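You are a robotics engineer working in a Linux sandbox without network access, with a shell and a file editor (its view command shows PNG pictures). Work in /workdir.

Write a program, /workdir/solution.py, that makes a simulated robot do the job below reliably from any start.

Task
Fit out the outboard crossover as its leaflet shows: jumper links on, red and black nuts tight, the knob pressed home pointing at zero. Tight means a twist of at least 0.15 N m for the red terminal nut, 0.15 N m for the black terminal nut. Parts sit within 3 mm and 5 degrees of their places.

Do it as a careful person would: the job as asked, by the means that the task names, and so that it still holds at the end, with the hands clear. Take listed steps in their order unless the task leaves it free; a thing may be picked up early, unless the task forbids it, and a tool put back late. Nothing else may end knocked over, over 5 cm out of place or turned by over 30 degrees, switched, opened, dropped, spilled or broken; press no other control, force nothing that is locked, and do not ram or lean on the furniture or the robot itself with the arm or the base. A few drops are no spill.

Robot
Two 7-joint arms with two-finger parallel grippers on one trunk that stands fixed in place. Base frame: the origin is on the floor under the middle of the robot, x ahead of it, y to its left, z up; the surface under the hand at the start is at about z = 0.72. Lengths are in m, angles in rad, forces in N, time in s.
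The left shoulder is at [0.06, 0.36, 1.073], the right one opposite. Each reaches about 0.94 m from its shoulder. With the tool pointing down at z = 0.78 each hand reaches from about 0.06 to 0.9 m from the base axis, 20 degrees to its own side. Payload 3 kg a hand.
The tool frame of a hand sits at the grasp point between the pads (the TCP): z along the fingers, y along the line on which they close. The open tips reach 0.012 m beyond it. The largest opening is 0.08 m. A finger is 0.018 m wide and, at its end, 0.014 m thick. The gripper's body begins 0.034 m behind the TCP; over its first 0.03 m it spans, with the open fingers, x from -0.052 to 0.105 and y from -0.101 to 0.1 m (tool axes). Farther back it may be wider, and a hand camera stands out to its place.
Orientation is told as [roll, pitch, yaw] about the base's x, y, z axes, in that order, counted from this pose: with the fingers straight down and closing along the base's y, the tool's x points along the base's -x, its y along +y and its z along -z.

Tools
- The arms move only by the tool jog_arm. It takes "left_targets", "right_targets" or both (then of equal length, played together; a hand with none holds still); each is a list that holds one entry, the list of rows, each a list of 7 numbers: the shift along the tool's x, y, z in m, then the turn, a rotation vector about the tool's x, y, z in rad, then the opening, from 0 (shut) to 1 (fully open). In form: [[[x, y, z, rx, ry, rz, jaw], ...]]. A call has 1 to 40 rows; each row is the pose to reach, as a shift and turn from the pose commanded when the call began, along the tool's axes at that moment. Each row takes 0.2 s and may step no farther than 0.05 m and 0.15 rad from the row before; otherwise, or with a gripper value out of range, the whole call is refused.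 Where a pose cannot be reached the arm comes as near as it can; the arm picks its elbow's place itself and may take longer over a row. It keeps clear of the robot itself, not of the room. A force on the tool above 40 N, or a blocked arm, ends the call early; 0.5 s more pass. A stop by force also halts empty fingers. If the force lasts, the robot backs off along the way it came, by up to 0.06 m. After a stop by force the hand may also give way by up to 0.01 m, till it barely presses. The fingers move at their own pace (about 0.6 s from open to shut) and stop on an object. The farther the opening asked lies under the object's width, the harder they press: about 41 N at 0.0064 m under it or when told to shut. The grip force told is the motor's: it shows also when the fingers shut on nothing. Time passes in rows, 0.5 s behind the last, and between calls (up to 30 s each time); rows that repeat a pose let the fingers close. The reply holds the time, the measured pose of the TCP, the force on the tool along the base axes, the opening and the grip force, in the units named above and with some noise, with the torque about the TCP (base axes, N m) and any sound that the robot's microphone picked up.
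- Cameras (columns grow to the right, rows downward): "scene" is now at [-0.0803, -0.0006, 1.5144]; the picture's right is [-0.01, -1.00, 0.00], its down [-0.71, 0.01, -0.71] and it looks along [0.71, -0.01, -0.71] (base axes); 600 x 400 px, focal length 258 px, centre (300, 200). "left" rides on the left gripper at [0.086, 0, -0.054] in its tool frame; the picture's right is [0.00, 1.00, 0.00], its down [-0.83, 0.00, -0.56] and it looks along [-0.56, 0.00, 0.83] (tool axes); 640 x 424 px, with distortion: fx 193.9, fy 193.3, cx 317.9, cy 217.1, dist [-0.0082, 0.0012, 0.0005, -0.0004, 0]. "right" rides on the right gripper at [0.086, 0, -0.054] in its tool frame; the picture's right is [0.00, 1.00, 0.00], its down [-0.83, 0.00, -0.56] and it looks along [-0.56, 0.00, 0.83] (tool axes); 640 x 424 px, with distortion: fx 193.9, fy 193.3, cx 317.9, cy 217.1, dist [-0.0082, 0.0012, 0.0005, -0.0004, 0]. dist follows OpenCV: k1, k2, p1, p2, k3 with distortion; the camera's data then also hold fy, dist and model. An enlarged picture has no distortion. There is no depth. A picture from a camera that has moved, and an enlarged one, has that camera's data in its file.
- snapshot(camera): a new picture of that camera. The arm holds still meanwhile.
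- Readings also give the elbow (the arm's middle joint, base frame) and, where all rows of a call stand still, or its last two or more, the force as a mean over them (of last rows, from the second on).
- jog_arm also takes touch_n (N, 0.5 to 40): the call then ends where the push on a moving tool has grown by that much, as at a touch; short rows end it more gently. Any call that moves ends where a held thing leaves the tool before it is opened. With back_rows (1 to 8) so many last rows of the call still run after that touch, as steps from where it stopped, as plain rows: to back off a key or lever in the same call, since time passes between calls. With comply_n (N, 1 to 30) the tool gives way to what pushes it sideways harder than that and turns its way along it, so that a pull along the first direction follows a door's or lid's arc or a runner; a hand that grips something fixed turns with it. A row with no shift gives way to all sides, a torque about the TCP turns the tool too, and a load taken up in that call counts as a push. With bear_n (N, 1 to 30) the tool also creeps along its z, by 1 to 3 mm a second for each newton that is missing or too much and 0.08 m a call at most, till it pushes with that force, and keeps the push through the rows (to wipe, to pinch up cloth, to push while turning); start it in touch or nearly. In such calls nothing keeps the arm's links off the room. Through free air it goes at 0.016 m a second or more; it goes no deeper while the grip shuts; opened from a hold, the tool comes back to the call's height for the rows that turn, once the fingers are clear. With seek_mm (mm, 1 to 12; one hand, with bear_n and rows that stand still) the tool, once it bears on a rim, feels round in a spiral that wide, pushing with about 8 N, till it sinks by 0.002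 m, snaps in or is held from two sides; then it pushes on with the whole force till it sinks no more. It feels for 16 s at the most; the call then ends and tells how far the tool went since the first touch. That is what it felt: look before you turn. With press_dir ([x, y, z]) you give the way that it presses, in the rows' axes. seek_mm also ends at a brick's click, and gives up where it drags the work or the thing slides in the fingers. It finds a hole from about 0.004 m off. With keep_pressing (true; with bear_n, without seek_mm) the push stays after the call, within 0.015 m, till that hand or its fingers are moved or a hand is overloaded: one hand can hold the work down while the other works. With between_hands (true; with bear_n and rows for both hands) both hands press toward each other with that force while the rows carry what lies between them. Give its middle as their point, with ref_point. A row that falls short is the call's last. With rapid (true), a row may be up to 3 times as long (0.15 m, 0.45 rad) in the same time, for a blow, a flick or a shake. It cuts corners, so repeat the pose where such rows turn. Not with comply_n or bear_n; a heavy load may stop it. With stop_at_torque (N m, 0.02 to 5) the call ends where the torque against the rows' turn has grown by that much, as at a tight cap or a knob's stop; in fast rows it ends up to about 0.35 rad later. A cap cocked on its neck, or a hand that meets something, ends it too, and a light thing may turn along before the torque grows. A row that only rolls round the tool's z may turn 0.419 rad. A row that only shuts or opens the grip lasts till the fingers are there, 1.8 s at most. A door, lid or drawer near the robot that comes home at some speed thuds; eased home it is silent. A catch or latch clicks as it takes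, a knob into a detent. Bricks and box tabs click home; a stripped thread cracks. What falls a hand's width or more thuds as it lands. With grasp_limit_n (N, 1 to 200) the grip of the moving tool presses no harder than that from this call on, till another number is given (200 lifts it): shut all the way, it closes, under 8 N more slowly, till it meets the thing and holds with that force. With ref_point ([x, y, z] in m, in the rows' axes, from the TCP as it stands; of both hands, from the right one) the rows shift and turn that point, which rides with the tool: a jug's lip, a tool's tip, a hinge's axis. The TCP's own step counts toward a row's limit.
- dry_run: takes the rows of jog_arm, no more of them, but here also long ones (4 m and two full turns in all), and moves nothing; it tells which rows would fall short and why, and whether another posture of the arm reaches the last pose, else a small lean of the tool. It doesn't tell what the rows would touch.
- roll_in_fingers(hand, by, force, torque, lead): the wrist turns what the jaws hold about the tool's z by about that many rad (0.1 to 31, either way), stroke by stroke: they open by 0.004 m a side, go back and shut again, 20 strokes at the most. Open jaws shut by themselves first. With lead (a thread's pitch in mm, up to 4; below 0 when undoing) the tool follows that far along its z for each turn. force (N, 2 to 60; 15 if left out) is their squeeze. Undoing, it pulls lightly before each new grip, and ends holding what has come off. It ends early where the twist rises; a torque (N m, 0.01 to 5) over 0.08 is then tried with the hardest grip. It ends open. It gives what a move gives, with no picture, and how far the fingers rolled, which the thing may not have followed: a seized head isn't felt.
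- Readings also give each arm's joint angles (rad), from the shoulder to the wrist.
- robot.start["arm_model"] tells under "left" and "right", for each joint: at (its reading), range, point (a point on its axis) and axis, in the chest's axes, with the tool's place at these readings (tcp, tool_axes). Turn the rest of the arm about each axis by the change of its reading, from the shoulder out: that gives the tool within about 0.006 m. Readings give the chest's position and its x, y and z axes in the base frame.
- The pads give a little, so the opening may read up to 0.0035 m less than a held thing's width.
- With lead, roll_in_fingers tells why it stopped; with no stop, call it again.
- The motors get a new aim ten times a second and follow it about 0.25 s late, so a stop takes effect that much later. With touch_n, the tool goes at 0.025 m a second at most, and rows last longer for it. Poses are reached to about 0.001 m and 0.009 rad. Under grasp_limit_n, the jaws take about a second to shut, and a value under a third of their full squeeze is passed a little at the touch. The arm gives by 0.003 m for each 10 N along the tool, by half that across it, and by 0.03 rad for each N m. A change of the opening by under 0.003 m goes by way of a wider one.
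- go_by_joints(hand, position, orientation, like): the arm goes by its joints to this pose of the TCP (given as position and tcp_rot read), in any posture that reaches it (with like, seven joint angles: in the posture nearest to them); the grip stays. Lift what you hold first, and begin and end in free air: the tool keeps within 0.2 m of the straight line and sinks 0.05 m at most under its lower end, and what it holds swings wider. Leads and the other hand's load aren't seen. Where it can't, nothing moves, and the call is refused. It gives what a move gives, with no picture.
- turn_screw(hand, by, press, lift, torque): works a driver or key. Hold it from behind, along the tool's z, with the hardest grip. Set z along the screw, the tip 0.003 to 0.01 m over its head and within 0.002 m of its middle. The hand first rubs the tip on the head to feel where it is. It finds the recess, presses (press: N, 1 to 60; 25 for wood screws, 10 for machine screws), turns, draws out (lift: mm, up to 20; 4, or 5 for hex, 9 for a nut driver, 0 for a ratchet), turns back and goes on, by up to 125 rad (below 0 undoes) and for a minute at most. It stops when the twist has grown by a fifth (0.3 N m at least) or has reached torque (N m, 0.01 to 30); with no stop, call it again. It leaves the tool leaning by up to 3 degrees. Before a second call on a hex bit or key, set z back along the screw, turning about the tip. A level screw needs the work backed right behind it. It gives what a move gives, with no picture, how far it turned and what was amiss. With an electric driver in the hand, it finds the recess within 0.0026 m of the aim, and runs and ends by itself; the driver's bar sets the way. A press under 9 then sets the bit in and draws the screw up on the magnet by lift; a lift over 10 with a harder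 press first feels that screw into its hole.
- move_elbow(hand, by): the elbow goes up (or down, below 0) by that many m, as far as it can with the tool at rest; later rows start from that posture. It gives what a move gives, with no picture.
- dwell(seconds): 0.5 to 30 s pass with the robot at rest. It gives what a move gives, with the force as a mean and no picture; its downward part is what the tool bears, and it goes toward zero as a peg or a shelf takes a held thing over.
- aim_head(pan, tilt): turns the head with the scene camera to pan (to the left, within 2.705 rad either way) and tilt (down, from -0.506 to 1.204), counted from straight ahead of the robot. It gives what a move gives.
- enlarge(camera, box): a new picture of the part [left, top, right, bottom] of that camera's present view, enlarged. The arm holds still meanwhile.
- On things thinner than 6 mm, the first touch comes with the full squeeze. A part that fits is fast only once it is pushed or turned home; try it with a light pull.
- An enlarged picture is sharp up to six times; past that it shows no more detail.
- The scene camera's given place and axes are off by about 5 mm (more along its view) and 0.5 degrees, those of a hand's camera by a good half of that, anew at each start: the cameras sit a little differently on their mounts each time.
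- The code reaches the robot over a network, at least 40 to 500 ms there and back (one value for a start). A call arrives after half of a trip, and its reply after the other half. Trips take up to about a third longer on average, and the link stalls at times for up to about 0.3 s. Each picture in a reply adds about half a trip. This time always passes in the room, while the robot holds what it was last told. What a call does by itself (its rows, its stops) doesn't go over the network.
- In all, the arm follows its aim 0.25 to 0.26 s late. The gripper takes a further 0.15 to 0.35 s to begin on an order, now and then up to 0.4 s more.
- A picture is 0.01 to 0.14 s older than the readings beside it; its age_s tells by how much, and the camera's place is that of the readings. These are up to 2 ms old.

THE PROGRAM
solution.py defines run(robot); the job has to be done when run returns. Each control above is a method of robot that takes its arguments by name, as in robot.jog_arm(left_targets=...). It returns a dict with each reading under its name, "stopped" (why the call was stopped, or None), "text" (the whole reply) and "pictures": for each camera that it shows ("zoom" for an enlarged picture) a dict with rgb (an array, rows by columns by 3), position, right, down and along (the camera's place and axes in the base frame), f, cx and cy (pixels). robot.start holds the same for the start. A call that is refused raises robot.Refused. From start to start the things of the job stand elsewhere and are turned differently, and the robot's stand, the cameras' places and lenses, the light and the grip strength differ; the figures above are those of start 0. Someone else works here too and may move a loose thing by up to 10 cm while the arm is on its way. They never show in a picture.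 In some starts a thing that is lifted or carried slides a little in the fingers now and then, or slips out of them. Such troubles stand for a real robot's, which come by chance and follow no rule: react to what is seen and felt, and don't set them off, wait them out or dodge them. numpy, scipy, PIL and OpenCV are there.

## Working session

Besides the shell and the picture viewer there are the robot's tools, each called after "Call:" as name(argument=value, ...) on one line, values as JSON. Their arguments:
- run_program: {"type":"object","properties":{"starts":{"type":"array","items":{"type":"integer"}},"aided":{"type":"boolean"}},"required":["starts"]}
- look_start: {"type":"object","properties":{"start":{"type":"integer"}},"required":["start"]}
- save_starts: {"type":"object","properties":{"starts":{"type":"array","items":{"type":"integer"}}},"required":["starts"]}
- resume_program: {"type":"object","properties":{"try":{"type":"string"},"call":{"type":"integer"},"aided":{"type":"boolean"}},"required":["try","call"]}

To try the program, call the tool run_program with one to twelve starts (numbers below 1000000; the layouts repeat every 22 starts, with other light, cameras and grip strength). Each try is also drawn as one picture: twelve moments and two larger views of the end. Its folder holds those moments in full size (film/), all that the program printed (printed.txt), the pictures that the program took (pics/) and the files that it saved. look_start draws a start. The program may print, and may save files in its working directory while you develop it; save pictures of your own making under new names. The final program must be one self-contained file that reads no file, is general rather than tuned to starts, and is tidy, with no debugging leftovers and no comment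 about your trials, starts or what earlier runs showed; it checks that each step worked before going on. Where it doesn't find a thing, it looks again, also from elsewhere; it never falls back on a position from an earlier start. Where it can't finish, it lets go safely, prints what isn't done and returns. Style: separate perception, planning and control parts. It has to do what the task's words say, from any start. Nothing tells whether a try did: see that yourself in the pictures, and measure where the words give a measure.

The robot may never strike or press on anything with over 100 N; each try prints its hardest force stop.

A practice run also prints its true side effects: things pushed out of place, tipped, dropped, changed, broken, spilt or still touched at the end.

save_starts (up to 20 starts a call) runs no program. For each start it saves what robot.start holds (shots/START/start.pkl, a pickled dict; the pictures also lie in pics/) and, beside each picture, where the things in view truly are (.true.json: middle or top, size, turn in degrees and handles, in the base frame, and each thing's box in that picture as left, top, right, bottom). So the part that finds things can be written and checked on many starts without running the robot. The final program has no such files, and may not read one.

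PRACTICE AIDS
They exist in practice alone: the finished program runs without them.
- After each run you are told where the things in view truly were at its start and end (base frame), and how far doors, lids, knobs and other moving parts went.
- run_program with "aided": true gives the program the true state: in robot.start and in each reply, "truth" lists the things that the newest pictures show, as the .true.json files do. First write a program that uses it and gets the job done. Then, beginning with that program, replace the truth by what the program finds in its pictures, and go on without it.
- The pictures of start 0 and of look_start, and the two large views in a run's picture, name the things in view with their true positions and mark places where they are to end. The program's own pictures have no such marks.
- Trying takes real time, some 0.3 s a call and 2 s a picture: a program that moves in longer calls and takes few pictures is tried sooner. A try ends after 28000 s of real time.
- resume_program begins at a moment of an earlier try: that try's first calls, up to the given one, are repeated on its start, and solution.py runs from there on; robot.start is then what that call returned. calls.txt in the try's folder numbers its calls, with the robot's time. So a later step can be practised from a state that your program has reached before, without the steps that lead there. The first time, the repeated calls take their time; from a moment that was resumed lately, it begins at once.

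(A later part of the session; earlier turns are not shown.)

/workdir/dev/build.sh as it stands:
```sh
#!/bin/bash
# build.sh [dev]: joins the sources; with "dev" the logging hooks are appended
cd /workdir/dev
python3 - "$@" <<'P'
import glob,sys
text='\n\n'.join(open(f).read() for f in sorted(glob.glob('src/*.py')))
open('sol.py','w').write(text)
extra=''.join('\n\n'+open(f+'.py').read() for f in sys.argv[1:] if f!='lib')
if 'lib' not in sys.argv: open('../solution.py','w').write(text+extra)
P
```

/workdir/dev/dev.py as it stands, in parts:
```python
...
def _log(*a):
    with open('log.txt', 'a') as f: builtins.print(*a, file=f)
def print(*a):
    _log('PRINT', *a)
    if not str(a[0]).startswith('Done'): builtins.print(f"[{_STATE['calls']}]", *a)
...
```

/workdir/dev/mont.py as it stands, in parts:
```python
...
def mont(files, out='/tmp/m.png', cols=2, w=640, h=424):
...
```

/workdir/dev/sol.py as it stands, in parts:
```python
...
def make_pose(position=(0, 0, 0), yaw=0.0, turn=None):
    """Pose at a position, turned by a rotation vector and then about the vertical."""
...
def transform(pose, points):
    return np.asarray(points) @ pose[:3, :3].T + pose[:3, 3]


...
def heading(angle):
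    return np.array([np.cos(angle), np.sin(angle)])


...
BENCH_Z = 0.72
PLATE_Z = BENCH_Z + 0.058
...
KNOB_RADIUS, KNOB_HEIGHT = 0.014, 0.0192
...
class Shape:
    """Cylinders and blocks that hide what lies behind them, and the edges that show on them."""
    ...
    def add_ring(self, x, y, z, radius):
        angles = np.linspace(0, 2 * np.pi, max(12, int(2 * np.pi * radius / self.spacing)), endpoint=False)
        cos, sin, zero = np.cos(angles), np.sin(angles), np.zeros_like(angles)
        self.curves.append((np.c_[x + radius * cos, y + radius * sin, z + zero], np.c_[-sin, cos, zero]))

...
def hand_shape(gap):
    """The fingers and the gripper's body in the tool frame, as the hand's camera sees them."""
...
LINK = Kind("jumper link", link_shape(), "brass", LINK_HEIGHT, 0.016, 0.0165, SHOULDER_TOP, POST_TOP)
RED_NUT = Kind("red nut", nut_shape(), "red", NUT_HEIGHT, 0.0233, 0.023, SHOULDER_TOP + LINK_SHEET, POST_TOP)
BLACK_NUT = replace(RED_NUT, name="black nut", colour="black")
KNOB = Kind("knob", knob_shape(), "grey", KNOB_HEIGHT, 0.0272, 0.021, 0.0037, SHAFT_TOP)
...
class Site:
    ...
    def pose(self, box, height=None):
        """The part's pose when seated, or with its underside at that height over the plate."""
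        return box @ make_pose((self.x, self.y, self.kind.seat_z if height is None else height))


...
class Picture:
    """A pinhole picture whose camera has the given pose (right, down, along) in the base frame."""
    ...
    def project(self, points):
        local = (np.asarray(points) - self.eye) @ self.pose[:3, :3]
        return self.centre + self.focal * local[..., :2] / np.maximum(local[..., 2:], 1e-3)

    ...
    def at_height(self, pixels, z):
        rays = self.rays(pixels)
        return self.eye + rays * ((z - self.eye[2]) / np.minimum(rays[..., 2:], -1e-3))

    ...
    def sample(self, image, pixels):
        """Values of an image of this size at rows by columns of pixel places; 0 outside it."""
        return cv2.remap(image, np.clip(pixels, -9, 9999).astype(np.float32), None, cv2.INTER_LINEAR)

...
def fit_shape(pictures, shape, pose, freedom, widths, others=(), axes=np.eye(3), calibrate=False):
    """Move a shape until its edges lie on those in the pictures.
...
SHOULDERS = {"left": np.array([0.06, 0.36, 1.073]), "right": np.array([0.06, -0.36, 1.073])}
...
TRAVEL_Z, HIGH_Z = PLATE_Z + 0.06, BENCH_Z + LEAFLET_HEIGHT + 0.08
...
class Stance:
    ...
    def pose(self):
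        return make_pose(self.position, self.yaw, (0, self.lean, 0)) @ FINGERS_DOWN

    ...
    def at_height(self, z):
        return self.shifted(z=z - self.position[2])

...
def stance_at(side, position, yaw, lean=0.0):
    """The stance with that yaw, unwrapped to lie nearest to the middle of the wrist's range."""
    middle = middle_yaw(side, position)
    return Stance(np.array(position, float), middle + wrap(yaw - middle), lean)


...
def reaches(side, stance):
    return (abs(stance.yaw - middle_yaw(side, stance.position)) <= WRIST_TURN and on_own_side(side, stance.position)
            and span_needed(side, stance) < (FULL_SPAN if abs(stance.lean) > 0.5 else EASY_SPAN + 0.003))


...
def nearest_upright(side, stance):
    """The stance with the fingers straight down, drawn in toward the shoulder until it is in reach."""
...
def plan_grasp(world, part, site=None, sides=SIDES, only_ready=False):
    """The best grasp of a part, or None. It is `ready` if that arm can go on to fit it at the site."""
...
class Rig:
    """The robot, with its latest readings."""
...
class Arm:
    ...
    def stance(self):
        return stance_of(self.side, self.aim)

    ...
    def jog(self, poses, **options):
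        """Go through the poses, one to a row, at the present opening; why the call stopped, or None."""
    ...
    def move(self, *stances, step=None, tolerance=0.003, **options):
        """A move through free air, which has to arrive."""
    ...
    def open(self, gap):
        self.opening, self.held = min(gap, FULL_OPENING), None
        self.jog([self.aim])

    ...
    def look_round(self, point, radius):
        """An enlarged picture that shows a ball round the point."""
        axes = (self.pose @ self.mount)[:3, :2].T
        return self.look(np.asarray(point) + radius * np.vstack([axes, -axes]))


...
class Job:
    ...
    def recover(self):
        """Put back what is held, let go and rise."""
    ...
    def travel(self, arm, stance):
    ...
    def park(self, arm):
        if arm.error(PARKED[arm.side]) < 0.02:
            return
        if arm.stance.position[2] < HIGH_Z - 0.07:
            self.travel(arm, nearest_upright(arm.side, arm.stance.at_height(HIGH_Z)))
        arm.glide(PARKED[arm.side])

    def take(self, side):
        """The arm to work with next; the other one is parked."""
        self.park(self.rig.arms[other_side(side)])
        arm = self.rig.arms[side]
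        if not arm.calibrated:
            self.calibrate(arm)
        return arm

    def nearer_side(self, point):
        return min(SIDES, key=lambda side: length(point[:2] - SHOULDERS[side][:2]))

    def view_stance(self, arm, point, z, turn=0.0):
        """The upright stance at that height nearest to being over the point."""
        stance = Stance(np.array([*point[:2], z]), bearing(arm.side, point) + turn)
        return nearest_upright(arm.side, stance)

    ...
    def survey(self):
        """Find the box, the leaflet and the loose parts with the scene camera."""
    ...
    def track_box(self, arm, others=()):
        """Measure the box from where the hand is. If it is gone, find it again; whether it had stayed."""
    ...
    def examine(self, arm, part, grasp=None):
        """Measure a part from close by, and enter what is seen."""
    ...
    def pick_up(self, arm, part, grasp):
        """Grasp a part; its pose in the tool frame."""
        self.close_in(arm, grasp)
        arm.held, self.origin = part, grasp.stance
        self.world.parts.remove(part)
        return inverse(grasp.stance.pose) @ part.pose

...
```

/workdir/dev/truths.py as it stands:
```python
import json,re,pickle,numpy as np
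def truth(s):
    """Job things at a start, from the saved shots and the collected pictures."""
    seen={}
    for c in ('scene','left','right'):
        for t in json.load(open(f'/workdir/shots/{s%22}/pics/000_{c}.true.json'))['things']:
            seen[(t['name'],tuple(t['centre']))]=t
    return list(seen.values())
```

View /workdir/runs/018_start2/film.png

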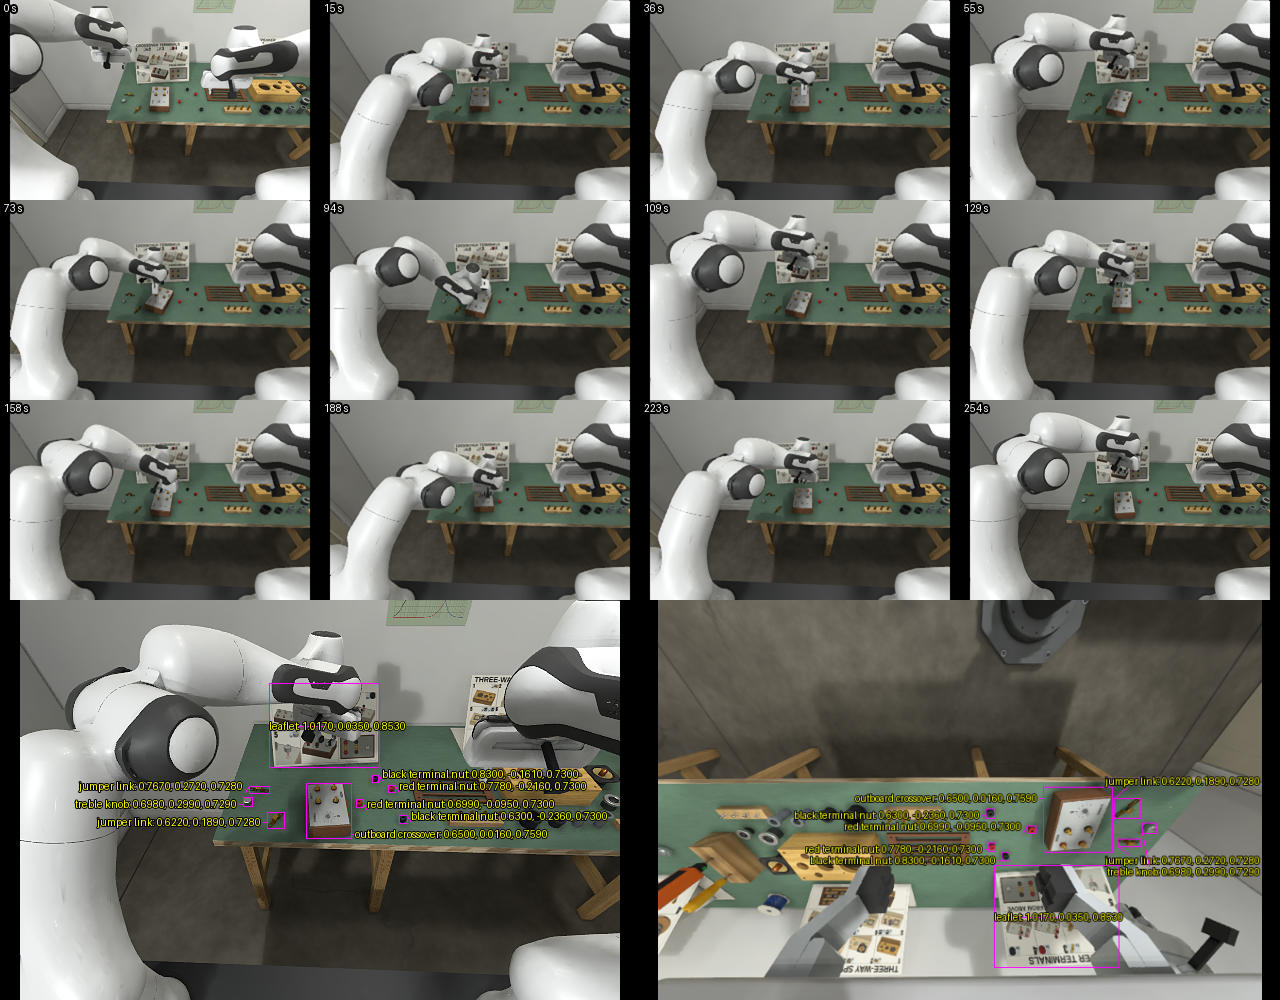

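```bash
cd /workdir/runs; ls 002_start0/pics | head -40; ls 003_start0/pics | head -40; cat ../dev/mont.py
```

```text
000_left.json
000_left.png
000_right.json
000_right.png
000_scene.json
000_scene.png
001_zoom.json
001_zoom.png
002_zoom.json
002_zoom.png
003_zoom.json
003_zoom.png
004_zoom.json
004_zoom.png
005_zoom.json
005_zoom.png
006_zoom.json
006_zoom.png
000_left.json
000_left.png
000_right.json
000_right.png
000_scene.json
000_scene.png
002_left.json
002_left.png
010_left.json
010_left.png
011_left.json
011_left.png
012_zoom.json
012_zoom.png
013_zoom.json
013_zoom.png
017_left.json
017_left.png
018_zoom.json
018_zoom.png
import sys, numpy as np
from PIL import Image, ImageDraw
def mont(files, out='/tmp/m.png', cols=2, w=640, h=424):
    ims=[]
    for f in files:
        im=Image.open(f).convert('RGB') if isinstance(f,str) else Image.fromarray(f)
        sc=min(w/im.width,h/im.height); im=im.resize((int(im.width*sc),int(im.height*sc)),Image.LANCZOS)
        c=Image.new('RGB',(w,h)); c.paste(im,(0,0))
        if isinstance(f,str): ImageDraw.Draw(c).text((3,3),'/'.join(f.split('/')[-3::2]),fill=(255,255,0))
        ims.append(np.array(c))
    while len(ims)%cols: ims.append(np.zeros_like(ims[0]))
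    Image.fromarray(np.vstack([np.hstack(ims[i:i+cols]) for i in range(0,len(ims),cols)])).save(out)
if __name__=='__main__':
    cols=int(sys.argv[1]); w=int(sys.argv[2])
    mont(sys.argv[3:],cols=cols,w=w,h=int(w*424/640))
```

```bash
cd /workdir/runs; python3 ../dev/mont.py 3 420 002_start0/pics/00[1-6]_zoom.png
```

```text
(no output)
```

View /tmp/m.png

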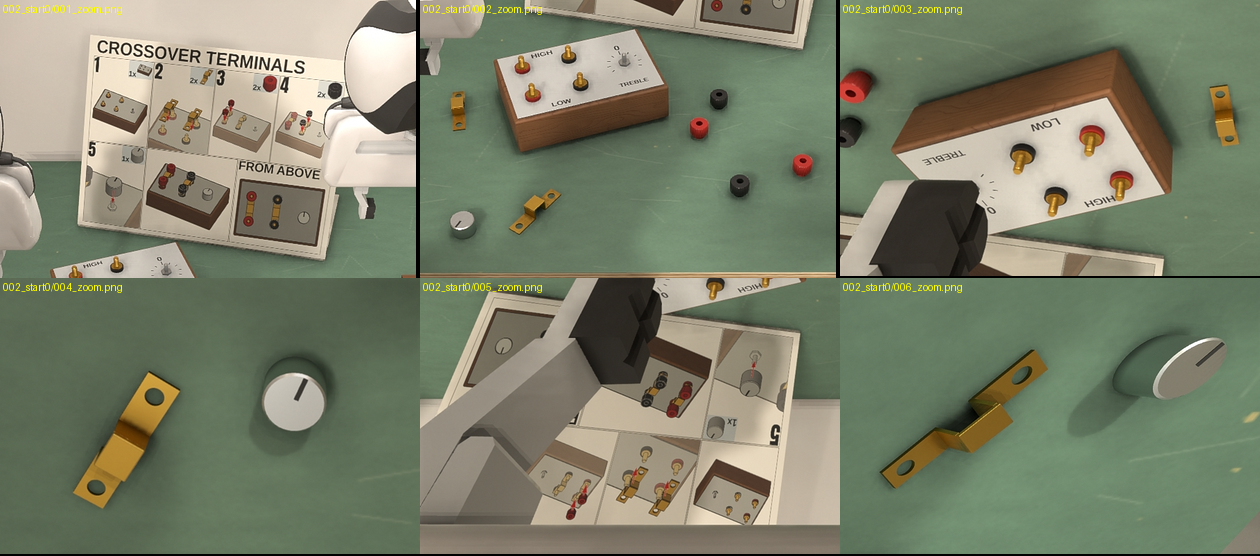

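```bash
cd /workdir/dev; cat > exp3.py <<'P'
def run(robot):
    job=Job(robot); job.survey(); W=job.world
    rng=np.random.default_rng(int(abs(W.box[0,3]*1e6+W.box[1,3]*1e7)))
    job.take('left'); job.take('right')
    n=0
    for kind in (KNOB,LINK,LINK,RED_NUT,BLACK_NUT,RED_NUT,BLACK_NUT):
        try:
            c=[(p,plan_grasp(W,p)) for p in W.parts if p.kind is kind]; c=[x for x in c if x[1] and x[1].stance.lean==0]
            if not c: continue
            part,g=c[0]; arm=job.take(g.side); job.examine(arm,part,g); part=W.parts[-1]; g=plan_grasp(W,part,None,[g.side])
            job.pick_up(arm,part,g)
            onbox=rng.random()<0.4
            xy=transform(W.box,(rng.uniform(-0.07,0.07),rng.uniform(-0.04,0.04),0))[:2] if onbox else part.xy+0.25*(np.array([0.75,part.xy[1]])-part.xy)
            s=nearest_upright(arm.side,stance_at(arm.side,(*xy,TRAVEL_Z-(0.015 if onbox else 0.03)),g.stance.yaw))
            job.travel(arm,s); s=replace(s,lean=float(rng.choice([0,0.3,0.6,0.75,-0.35]))*(0.5 if onbox else 1))
            if reaches(arm.side,s): arm.move(s)
            arm.open(0.06); arm.jog([arm.aim]*3); arm.move(replace(arm.stance.at_height(TRAVEL_Z),lean=0.0))
        except Trouble as e:
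            _log('trouble',e); job.recover()
    data=[]
    def keep(tag,p,**k): data.append(dict(tag=tag,rgb=p.rgb,pose=p.pose,focal=p.focal,centre=p.centre+0.5,tool=p.hand and p.hand[1],gap=0.05,box=W.box.copy(),**k))
    seen={}
    def note():
        for t in job.rig.last.get('truth') or []:
            if any(w in t['name'] for w in ('link','nut','knob')): seen[(t['name'],tuple(np.round(t['centre'],2)))]=t
    for a in job.rig.arms.values(): job.park(a)
    c0=Rig.call
    def c1(self,control,**k):
        r=c0(self,control,**k); self.last=r; note(); return r
    Rig.call=c1
    box=W.box
    job.survey(); keep('scene',job.scene); W.box=box
    arm=job.take(job.nearer_side(box[:3,3])); arm.opening=0.05
    job.travel(arm,job.view_stance(arm,box[:3,3]+(0.03,0,0),PLATE_Z+0.13)); job.track_box(arm); keep('box',arm.look_round(box[:3,3],0.13))
    for key,t in sorted(seen.items(),key=lambda a:a[0][1][1]):
        c=np.array(t['centre'])
        if c[2]<0.7: print('fell',t['name']); continue
        try:
            arm=job.take(job.nearer_side(c)); arm.opening=0.05
            for turn in (0,-1.6*np.sign(SHOULDERS[arm.side][1])):
                job.travel(arm,job.view_stance(arm,c,max(TRAVEL_Z,c[2]+0.075),turn))
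                keep('close',arm.look_round(c,0.055),truth=t)
        except Trouble as e:
            _log('trouble',e); job.recover()
    pickle.dump(data,open('drops.pkl','wb'))
P
./build.sh exp3 dev
```

```text
(no output)
```

Call:
run_program(starts=[2,18,5,13,10,1,9], aided=true)

```text
start 2: the program ran to its end; ended at 268 s after 175 calls; force stops 0; side effects: none; picture: runs/019_start2/film.png
truly, at the start (base frame, m): outboard crossover middle [0.707, 0.041, 0.759], turned 179.0 degrees; jumper link middle [0.622, 0.189, 0.728], turned -120.0 degrees; jumper link middle [0.767, 0.272, 0.728], turned -8.0 degrees; red terminal nut middle [0.699, -0.095, 0.73], turned -14.0 degrees; red terminal nut middle [0.778, -0.216, 0.73], turned -83.0 degrees; black terminal nut middle [0.83, -0.161, 0.73], turned 173.0 degrees; black terminal nut middle [0.63, -0.236, 0.73], turned -67.0 degrees; treble knob middle [0.698, 0.299, 0.729], turned 12.0 degrees; grille peg middle [0.63, -0.407, 0.755], turned -90.0 degrees; grille peg middle [0.63, -0.449, 0.755], turned -90.0 degrees; grille peg middle [0.63, -0.491, 0.755], turned -90.0 degrees; peg block middle [0.63, -0.47, 0.73], turned -90.0 degrees; grille peg middle [0.63, -0.533, 0.755], turned -90.0 degrees
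truly, at the end (base frame, m): outboard crossover middle [0.707, 0.041, 0.759], turned 179.0 degrees; jumper link middle [0.691, 0.251, 0.728], turned 58.0 degrees; jumper link middle [0.762, 0.272, 0.728], turned -8.0 degrees; red terminal nut middle [0.718, -0.043, 0.73], turned -65.0 degrees; red terminal nut middle [0.751, 0.059, 0.79], turned -128.0 degrees; black terminal nut middle [0.83, -0.161, 0.73], turned 173.0 degrees; black terminal nut middle [0.66, -0.236, 0.73], turned -67.0 degrees; treble knob middle [0.683, 0.043, 0.787], turned 10.0 degrees; leaflet middle [1.017, 0.035, 0.853], turned -84.0 degrees

start 18: the program ran to its end; ended at 289 s after 170 calls; force stops 0; side effects: none; picture: runs/019_start18/film.png
truly, at the start (base frame, m): outboard crossover middle [0.715, -0.028, 0.759], turned -98.0 degrees; jumper link middle [0.849, 0.1, 0.728], turned -158.0 degrees; jumper link middle [0.676, 0.172, 0.728], turned -24.0 degrees; red terminal nut middle [0.648, -0.205, 0.73], turned 136.0 degrees; red terminal nut middle [0.801, -0.302, 0.73], turned -22.0 degrees; black terminal nut middle [0.713, -0.193, 0.73], turned 108.0 degrees; black terminal nut middle [0.782, -0.247, 0.73], turned 82.0 degrees; treble knob middle [0.601, 0.197, 0.729], turned -57.0 degrees; grille peg middle [0.63, -0.507, 0.755], turned -90.0 degrees; grille peg middle [0.63, -0.549, 0.755], turned -90.0 degrees; grille peg middle [0.63, -0.591, 0.755], turned -90.0 degrees; peg block middle [0.63, -0.57, 0.73], turned -90.0 degrees; grille peg middle [0.63, -0.633, 0.755], turned -90.0 degrees
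truly, at the end (base frame, m): outboard crossover middle [0.715, -0.028, 0.759], turned -98.0 degrees; jumper link middle [0.849, 0.1, 0.728], turned -158.0 degrees; jumper link middle [0.688, 0.164, 0.728], turned 153.0 degrees; red terminal nut middle [0.719, -0.008, 0.79], turned 148.0 degrees; red terminal nut middle [0.793, 0.264, 0.732], turned 95.0 degrees; black terminal nut middle [0.746, 0.014, 0.79], turned 144.0 degrees; black terminal nut middle [0.73, -0.089, 0.788], turned 82.0 degrees; treble knob middle [0.711, -0.039, 0.787], turned -57.0 degrees; leaflet middle [1.037, 0.019, 0.853], turned -87.0 degrees

start 5: the program ran to its end; ended at 281 s after 177 calls; force stops 0; side effects: none; picture: runs/019_start5/film.png
truly, at the start (base frame, m): outboard crossover middle [0.725, 0.035, 0.759], turned -9.0 degrees; jumper link middle [0.706, 0.185, 0.728], turned -84.0 degrees; jumper link middle [0.857, 0.243, 0.728], turned 47.0 degrees; red terminal nut middle [0.698, -0.174, 0.73], turned 111.0 degrees; red terminal nut middle [0.846, -0.266, 0.73], turned 20.0 degrees; black terminal nut middle [0.738, -0.091, 0.73], turned 34.0 degrees; black terminal nut middle [0.632, -0.249, 0.73], turned 126.0 degrees; treble knob middle [0.633, 0.257, 0.729], turned 9.0 degrees; grille peg middle [0.63, -0.457, 0.755], turned -90.0 degrees; grille peg middle [0.63, -0.499, 0.755], turned -90.0 degrees; grille peg middle [0.63, -0.541, 0.755], turned -90.0 degrees; peg block middle [0.63, -0.52, 0.73], turned -90.0 degrees
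truly, at the end (base frame, m): outboard crossover middle [0.725, 0.035, 0.759], turned -9.0 degrees; jumper link middle [0.714, 0.209, 0.728], turned 87.0 degrees; jumper link middle [0.857, 0.243, 0.728], turned 47.0 degrees; red terminal nut middle [0.63, -0.226, 0.732], turned 86.0 degrees; red terminal nut middle [0.846, -0.266, 0.73], turned 20.0 degrees; black terminal nut middle [0.738, -0.091, 0.73], turned 34.0 degrees; black terminal nut middle [0.631, -0.25, 0.73], turned 127.0 degrees; treble knob middle [0.71, 0.249, 0.729], turned 145.0 degrees

start 13: the program ran to its end; ended at 278 s after 177 calls; force stops 0; side effects: tp red0 on the floor; picture: runs/019_start13/film.png
truly, at the start (base frame, m): outboard crossover middle [0.606, 0.086, 0.759], turned -109.0 degrees; jumper link middle [0.393, 0.156, 0.728], turned 27.0 degrees; jumper link middle [0.401, -0.065, 0.728], turned 95.0 degrees; red terminal nut middle [0.613, -0.093, 0.73], turned -94.0 degrees; red terminal nut middle [0.845, 0.096, 0.73], turned -53.0 degrees; black terminal nut middle [0.738, -0.003, 0.73], turned 128.0 degrees; black terminal nut middle [0.76, 0.116, 0.73], turned -79.0 degrees; treble knob middle [0.457, 0.019, 0.729], turned 36.0 degrees; leaflet middle [0.544, 0.359, 0.853], turned 3.0 degrees
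truly, at the end (base frame, m): outboard crossover middle [0.606, 0.086, 0.759], turned -109.0 degrees; jumper link middle [0.483, 0.157, 0.728], turned 27.0 degrees; jumper link middle [0.474, -0.028, 0.728], turned 95.0 degrees; red terminal nut middle [0.589, -0.369, 0.012], turned -90.0 degrees; red terminal nut middle [0.845, 0.096, 0.73], turned -53.0 degrees; black terminal nut middle [0.742, -0.003, 0.73], turned 128.0 degrees; black terminal nut middle [0.759, 0.133, 0.732], turned 179.0 degrees; treble knob middle [0.558, 0.086, 0.787], turned 38.0 degrees; leaflet middle [0.544, 0.359, 0.853], turned 3.0 degrees
[135] fell red terminal nut

start 10: the program ran to its end; ended at 285 s after 178 calls; force stops 0; side effects: none; picture: runs/019_start10/film.png
truly, at the start (base frame, m): outboard crossover middle [0.586, -0.204, 0.759], turned -125.0 degrees; jumper link middle [0.512, 0.074, 0.728], turned -11.0 degrees; jumper link middle [0.485, -0.004, 0.728], turned -151.0 degrees; red terminal nut middle [0.717, -0.286, 0.73], turned -25.0 degrees; red terminal nut middle [0.788, -0.154, 0.73], turned 25.0 degrees; black terminal nut middle [0.741, -0.113, 0.73], turned -64.0 degrees; black terminal nut middle [0.803, -0.357, 0.73], turned -94.0 degrees; treble knob middle [0.465, -0.107, 0.729], turned -110.0 degrees; leaflet middle [0.804, 0.038, 0.853], turned -43.0 degrees
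truly, at the end (base frame, m): outboard crossover middle [0.586, -0.204, 0.759], turned -125.0 degrees; jumper link middle [0.556, -0.005, 0.728], turned -4.0 degrees; jumper link middle [0.5, 0.005, 0.728], turned -174.0 degrees; red terminal nut middle [0.556, -0.232, 0.79], turned -49.0 degrees; red terminal nut middle [0.836, -0.169, 0.73], turned -75.0 degrees; black terminal nut middle [0.598, -0.187, 0.788], turned -64.0 degrees; black terminal nut middle [0.887, -0.331, 0.73], turned -74.0 degrees; treble knob middle [0.499, -0.1, 0.734], turned -135.0 degrees; leaflet middle [0.804, 0.038, 0.853], turned -43.0 degrees

start 1: the program crashed; ended at 2 s after 1 calls; force stops 0; side effects: none; picture: runs/019_start1/film.png
truly, at the start (base frame, m): outboard crossover middle [0.742, 0.013, 0.759], turned 175.0 degrees; jumper link middle [0.749, 0.177, 0.728], turned -99.0 degrees; jumper link middle [0.739, 0.278, 0.728], turned 67.0 degrees; red terminal nut middle [0.731, -0.258, 0.73], turned 59.0 degrees; red terminal nut middle [0.852, -0.121, 0.73], turned -116.0 degrees; black terminal nut middle [0.691, -0.172, 0.73], turned 64.0 degrees; black terminal nut middle [0.796, -0.14, 0.73], turned 122.0 degrees; treble knob middle [0.58, 0.147, 0.729], turned -51.0 degrees; grille peg middle [0.63, -0.457, 0.755], turned -90.0 degrees; grille peg middle [0.63, -0.499, 0.755], turned -90.0 degrees; peg block middle [0.63, -0.52, 0.73], turned -90.0 degrees; grille peg middle [0.63, -0.541, 0.755], turned -90.0 degrees; slatted grille middle [0.8, -0.485, 0.725], turned -90.0 degrees; grille peg middle [0.63, -0.583, 0.755], turned -90.0 degrees
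truly, at the end (base frame, m): outboard crossover middle [0.742, 0.013, 0.759], turned 175.0 degrees; jumper link middle [0.749, 0.177, 0.728], turned -99.0 degrees; jumper link middle [0.739, 0.278, 0.728], turned 67.0 degrees; red terminal nut middle [0.731, -0.258, 0.73], turned 59.0 degrees; red terminal nut middle [0.852, -0.121, 0.73], turned -116.0 degrees; black terminal nut middle [0.691, -0.172, 0.73], turned 64.0 degrees; black terminal nut middle [0.796, -0.14, 0.73], turned 122.0 degrees; treble knob middle [0.58, 0.147, 0.729], turned -51.0 degrees; grille peg middle [0.63, -0.457, 0.755], turned -90.0 degrees; grille peg middle [0.63, -0.499, 0.755], turned -90.0 degrees; peg block middle [0.63, -0.52, 0.73], turned -90.0 degrees; grille peg middle [0.63, -0.541, 0.755], turned -90.0 degrees; slatted grille middle [0.8, -0.485, 0.725], turned -90.0 degrees; grille peg middle [0.63, -0.583, 0.755], turned -90.0 degrees
Traceback (most recent call last):
  File "solution.py", line 1820, in run
    try: _run(robot)
         ~~~~^^^^^^^
  File "solution.py", line 1724, in run
    job=Job(robot); job.survey(); W=job.world
                    ~~~~~~~~~~^^
  File "solution.py", line 1808, in wrapped
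    r = fn(*a, **k)
  File "solution.py", line 1387, in survey
    self.park(arm)
    ~~~~~~~~~^^^^^
  File "solution.py", line 1363, in park
    self.travel(arm, nearest_upright(arm.side, arm.stance.at_height(HIGH_Z)))
    ~~~~~~~~~~~^^^^^^^^^^^^^^^^^^^^^^^^^^^^^^^^^^^^^^^^^^^^^^^^^^^^^^^^^^^^^^
  File "solution.py", line 1357, in travel
    arm.move(*plan_route(self.world, arm.side, arm.stance, stance))
              ~~~~~~~~~~^^^^^^^^^^^^^^^^^^^^^^^^^^^^^^^^^^^^^^^^^^
  File "solution.py", line 930, in plan_route
    if min(world.clearance(arm_points(side, stance)) for stance in samples) > 0.01:
       ~~~^^^^^^^^^^^^^^^^^^^^^^^^^^^^^^^^^^^^^^^^^^^^^^^^^^^^^^^^^^^^^^^^^
  File "solution.py", line 930, in <genexpr>
    if min(world.clearance(arm_points(side, stance)) for stance in samples) > 0.01:
           ~~~~~~~~~~~~~~~^^^^^^^^^^^^^^^^^^^^^^^^^^
  File "solution.py", line 838, in clearance
    return float((points[:, 2] - self.height(points, ignored)).min())
                                 ~~~~~~~~~~~^^^^^^^^^^^^^^^^^
  File "solution.py", line 828, in height
    terminals = self.box @ make_pose(((RED_X + BLACK_X) / 2, 0, 0))
                ~~~~~~~~~^~~~~~~~~~~~~~~~~~~~~~~~~~~~~~~~~~~~~~~~~~
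ValueError: matmul: Input operand 0 does not have enough dimensions (has 0, gufunc core with signature (n?,k),(k,m?)->(n?,m?) requires 1)

start 9: the program crashed; ended at 2 s after 1 calls; force stops 0; side effects: none; picture: runs/019_start9/film.png
truly, at the start (base frame, m): outboard crossover middle [0.77, -0.078, 0.759], turned 164.0 degrees; jumper link middle [0.745, 0.08, 0.728], turned -174.0 degrees; jumper link middle [0.633, 0.175, 0.728], turned -123.0 degrees; red terminal nut middle [0.661, -0.253, 0.73], turned 117.0 degrees; red terminal nut middle [0.839, -0.28, 0.73], turned 113.0 degrees; black terminal nut middle [0.725, -0.249, 0.73], turned -81.0 degrees; black terminal nut middle [0.604, -0.284, 0.73], turned 175.0 degrees; treble knob middle [0.647, 0.066, 0.729], turned -82.0 degrees; grille peg middle [0.63, -0.557, 0.755], turned -90.0 degrees
truly, at the end (base frame, m): outboard crossover middle [0.77, -0.078, 0.759], turned 164.0 degrees; jumper link middle [0.745, 0.08, 0.728], turned -174.0 degrees; jumper link middle [0.633, 0.175, 0.728], turned -123.0 degrees; red terminal nut middle [0.661, -0.253, 0.73], turned 117.0 degrees; red terminal nut middle [0.839, -0.28, 0.73], turned 113.0 degrees; black terminal nut middle [0.725, -0.249, 0.73], turned -81.0 degrees; black terminal nut middle [0.604, -0.284, 0.73], turned 175.0 degrees; treble knob middle [0.647, 0.066, 0.729], turned -82.0 degrees; grille peg middle [0.63, -0.557, 0.755], turned -90.0 degrees
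Traceback (most recent call last):
  File "solution.py", line 1820, in run
    try: _run(robot)
         ~~~~^^^^^^^
  File "solution.py", line 1724, in run
    job=Job(robot); job.survey(); W=job.world
                    ~~~~~~~~~~^^
  File "solution.py", line 1808, in wrapped
    r = fn(*a, **k)
  File "solution.py", line 1387, in survey
    self.park(arm)
    ~~~~~~~~~^^^^^
  File "solution.py", line 1363, in park
    self.travel(arm, nearest_upright(arm.side, arm.stance.at_height(HIGH_Z)))
    ~~~~~~~~~~~^^^^^^^^^^^^^^^^^^^^^^^^^^^^^^^^^^^^^^^^^^^^^^^^^^^^^^^^^^^^^^
  File "solution.py", line 1357, in travel
    arm.move(*plan_route(self.world, arm.side, arm.stance, stance))
              ~~~~~~~~~~^^^^^^^^^^^^^^^^^^^^^^^^^^^^^^^^^^^^^^^^^^
  File "solution.py", line 930, in plan_route
    if min(world.clearance(arm_points(side, stance)) for stance in samples) > 0.01:
       ~~~^^^^^^^^^^^^^^^^^^^^^^^^^^^^^^^^^^^^^^^^^^^^^^^^^^^^^^^^^^^^^^^^^
  File "solution.py", line 930, in <genexpr>
    if min(world.clearance(arm_points(side, stance)) for stance in samples) > 0.01:
           ~~~~~~~~~~~~~~~^^^^^^^^^^^^^^^^^^^^^^^^^^
  File "solution.py", line 838, in clearance
    return float((points[:, 2] - self.height(points, ignored)).min())
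                                 ~~~~~~~~~~~^^^^^^^^^^^^^^^^^
  File "solution.py", line 828, in height
    terminals = self.box @ make_pose(((RED_X + BLACK_X) / 2, 0, 0))
                ~~~~~~~~~^~~~~~~~~~~~~~~~~~~~~~~~~~~~~~~~~~~~~~~~~~
ValueError: matmul: Input operand 0 does not have enough dimensions (has 0, gufunc core with signature (n?,k),(k,m?)->(n?,m?) requires 1)
```

```bash
cd /workdir/dev; cat > t_drop.py <<'P'
import pickle,sys,time
from sol import *
from mont import mont
from t_survey import draw
np.set_printoptions(precision=3,suppress=True,linewidth=160)
def load(run):
    D=pickle.load(open(f'../runs/{run}/drops.pkl','rb'))
    for d in D: d['pic']=Picture(d['rgb'],d['pose'],d['focal'],d['centre'],d['tool'] is not None and (hand_shape(0.05),d['tool']) or None)
    return D
RUNS=['019_start2','019_start18','019_start5','019_start13','019_start10']
P
./build.sh lib; python3 - <<'P'
from t_drop import *
ims=[]
for r in RUNS:
    D=load(r); ims+=[d['rgb'] for d in D if d['tag']=='box']
ims+=[load(RUNS[1])[0]['rgb']]
mont(ims,cols=3,w=500,h=333)
ims=[]
for r in RUNS:
    D=load(r); c=[d for d in D if d['tag']=='close']
    for d in c[::2]:
        im=d['rgb'][40:-40,140:-140].copy(); cv2.putText(im,f"{len(ims)} {d['truth']['centre'][2]}",(3,25),0,0.9,(255,255,0),2); ims.append(im)
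mont(ims,out='/tmp/m2.png',cols=7,w=215,h=205); print(len(ims), c[0]['truth'])
P
```

```text
34 {'name': 'black terminal nut', 'centre': [0.887, -0.331, 0.73], 'size': [0.024, 0.024, 0.02], 'yaw': -74.0, 'tilt': 180, 'foot_top_z': [0.72, 0.74]}
```

View /tmp/m.png

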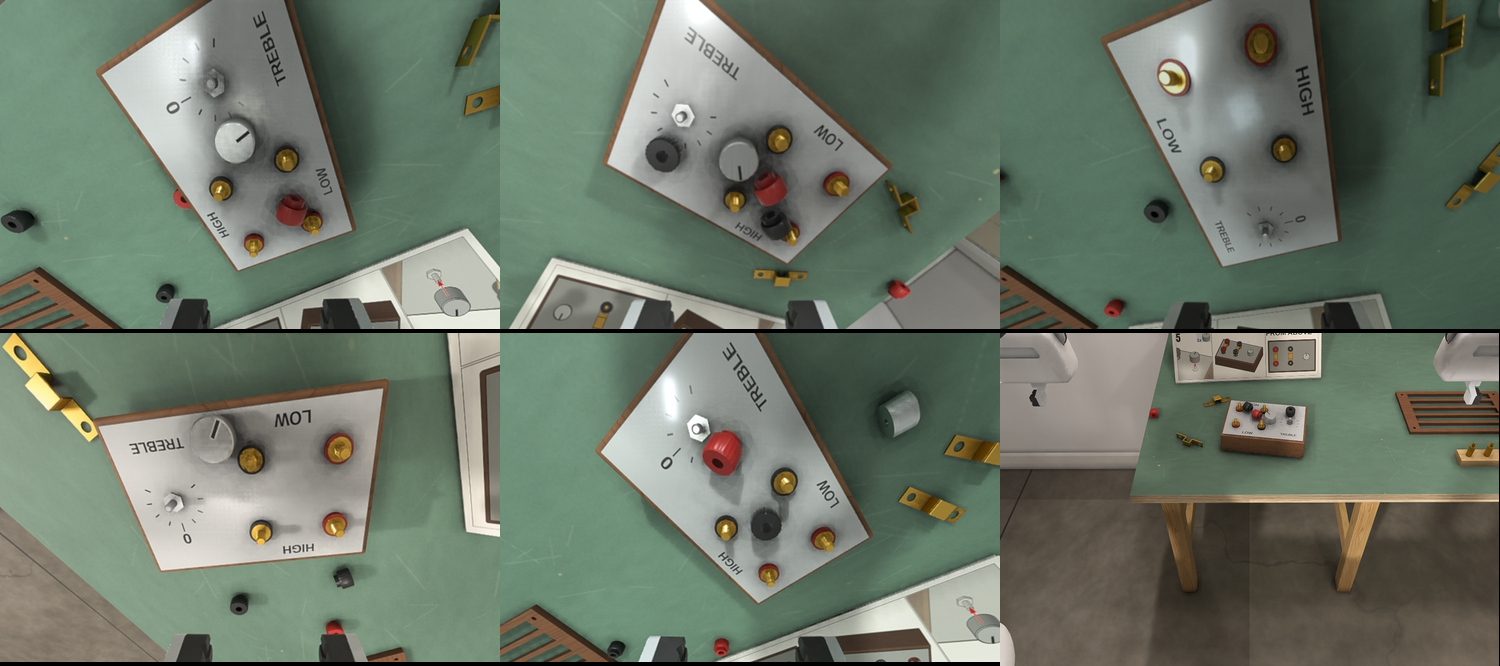

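View /tmp/m2.png

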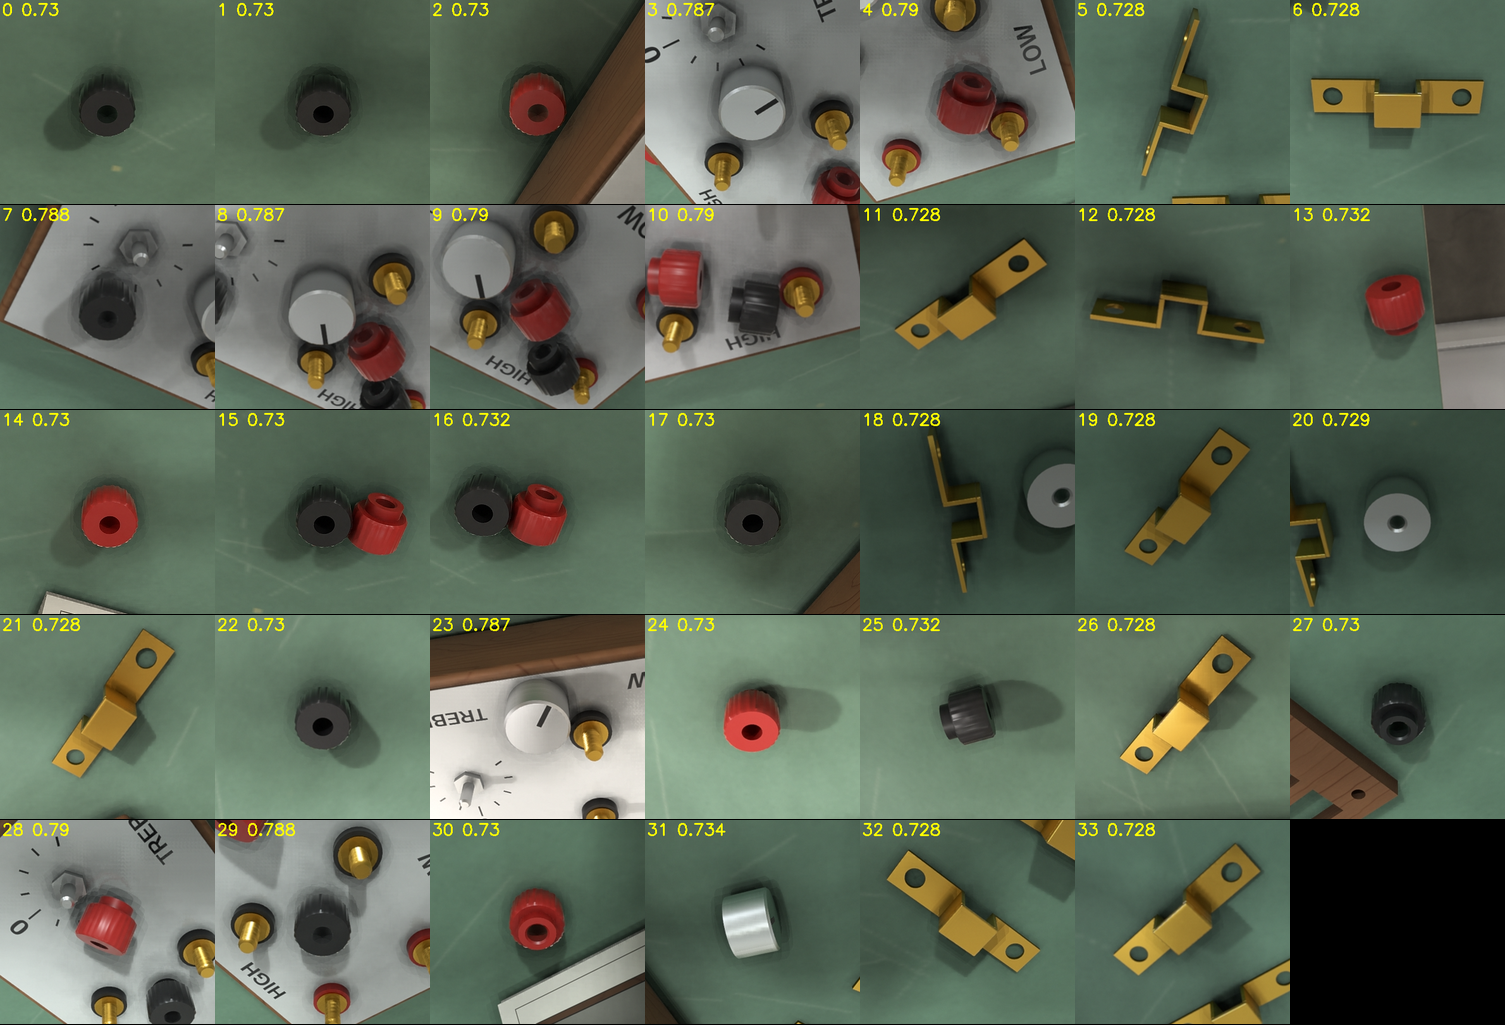

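```bash
cd /workdir/runs; for r in 013_start14 014_start0 014_start1 014_start7; do echo == $r; grep -n -B3 "slipped" $r/log.txt | grep -v "fit \|^--" | sed -e 's/; the commanded.*//' -e 's/  */ /g' | cut -c1-190; done
```

```text
== 013_start14
176-> put_on ['right', 'the red HIGH nut'] call 143 real 110
177-> aim ['right', 'the red HIGH nut'] call 143 real 110
178- 144 t210 r n18 p[ 787.3 -119.5 838.1] y0.90 l-0.004 gap0.2 g30 F[-0.2, 0.8, 0.4] T0.02 stopped in row 11 (right hand): the held thing left the tool
179:PRINT Trying again: the red nut slipped out of the fingers.
== 014_start0
109-> put_on ['left', 'the link on the black posts'] call 92 real 118
110-> aim ['left', 'the link on the black posts'] call 92 real 118
111- 93 t165 l n18 p[787.9 274.2 838.9] y0.26 l-0.002 gap0.2 g32 F[-0.8, -0.3, 0.0] T-0.01 stopped in row 8 (left hand): the held thing left the tool
112:PRINT Trying again: the jumper link slipped out of the fingers.
567-> put_on ['left', 'the knob'] call 484 real 646
568-> aim ['left', 'the knob'] call 484 real 646
569- 485 t965 l n17 p[666.3 135.5 838.1] y-1.56 l-0.000 gap0.0 g32 F[-0.7, -0.4, -0.2] T-0.02 stopped in row 12 (left hand): the held thing left the tool
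570:PRINT Trying again: the knob slipped out of the fingers.
== 014_start1
118-> put_on ['left', 'the link on the red posts'] call 101 real 102
119-> aim ['left', 'the link on the red posts'] call 101 real 102
120- 102 t147 l n19 p[747. 126. 839.1] y-1.04 l0.003 gap0.0 g23 F[-1.2, 0.0, 0.5] T0.02 stopped in row 13 (left hand): the held thing left the tool
121:PRINT Trying again: the jumper link slipped out of the fingers.
226-> put_on ['left', 'the link on the black posts'] call 189 real 170
227-> aim ['left', 'the link on the black posts'] call 189 real 170
228- 190 t265 l n19 p[710.4 65.4 836.6] y-1.06 l-0.004 gap0.0 g24 F[0.2, -0.7, -0.7] T0.01 stopped in row 14 (left hand): the held thing left the tool
229:PRINT Trying again: the jumper link slipped out of the fingers.
268-> put_on ['left', 'the link on the black posts'] call 219 real 192
269-> aim ['left', 'the link on the black posts'] call 219 real 192
270- 220 t307 l n16 p[761. 167.2 838.5] y-0.58 l0.002 gap0.0 g21 F[-0.7, -0.1, 0.4] T0.02 stopped in row 7 (left hand): the held thing left the tool
271:PRINT Trying again: the jumper link slipped out of the fingers.
== 014_start7
36-> put_on ['right', 'the link on the red posts'] call 28 real 38
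37-> aim ['right', 'the link on the red posts'] call 28 real 38
38- 29 t49 r n16 p[513.8 18.1 838.2] y2.65 l0.000 gap0.1 g27 F[0.6, -0.6, 0.4] T-0.03 stopped in row 15 (right hand): the held thing left the tool
39:PRINT Trying again: the jumper link slipped out of the fingers.
```

```bash
cd /workdir/dev; python3 - <<'P'
import pickle,numpy as np
st=pickle.load(open('../shots/0/start.pkl','rb'))
for j in st['arm_model']['left']['joints'] if 'joints' in st['arm_model']['left'] else st['arm_model']['left']: print(j)
P
python3 - <<'P'
from t_drop import *
ims=[]
D=load(RUNS[2]); c=[d for d in D if d['tag']=='close']
ims+= [d['rgb'] for d in c if 'knob' in d['truth']['name']]
D=load(RUNS[4]); c=[d for d in D if d['tag']=='close']
ims+= [d['rgb'] for d in c if 'knob' in d['truth']['name']]
mont([i[90:-90,200:-200] for i in ims],cols=4,w=360,h=366)
d=[d for d in load(RUNS[2]) if d['tag']=='close' and 'knob' in d['truth']['name']][0]; p=d['pic']
# radial profile of the knob's underside
c=np.array(d['truth']['centre']); c[2]=BENCH_Z+KNOB_HEIGHT
sh=Shape(); sh.add_ring(0,0,0,0.014); f=fit_shape([p],sh,make_pose(c),(0.05,0.05,0,0,0,0),(0.002,0.001,0.0005)); print(f.support,f.pose[:3,3],d['truth'])
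r=np.arange(0,0.007,0.00025); pts=f.pose[:3,3]+np.dstack([r[:,None,None]*heading(np.arange(36)*np.pi/18).T,np.zeros((len(r),36))])
print(np.c_[r*1000,p.sample(p.tones,p.project(pts))[...,0].mean(1)].T)
P
```

```text
at
range
point
axis
slides
tcp
tool_axes
1.0 [0.71  0.249 0.739] {'name': 'treble knob', 'centre': [0.71, 0.249, 0.729], 'size': [0.028, 0.028, 0.019], 'yaw': 145.0, 'tilt': 180, 'foot_top_z': [0.72, 0.739]}
[[0.    0.25  0.5   0.75  1.    1.25  1.5   1.75  2.    2.25  2.5   2.75  3.    3.25  3.5   3.75  4.    4.25  4.5   4.75  5.    5.25  5.5   5.75  6.    6.25
  6.5   6.75 ]
 [3.386 3.39  3.399 3.413 3.434 3.467 3.514 3.568 3.633 3.738 3.887 4.037 4.17  4.286 4.402 4.512 4.61  4.701 4.76  4.781 4.782 4.781 4.782 4.782 4.783 4.784
  4.784 4.784]]
```

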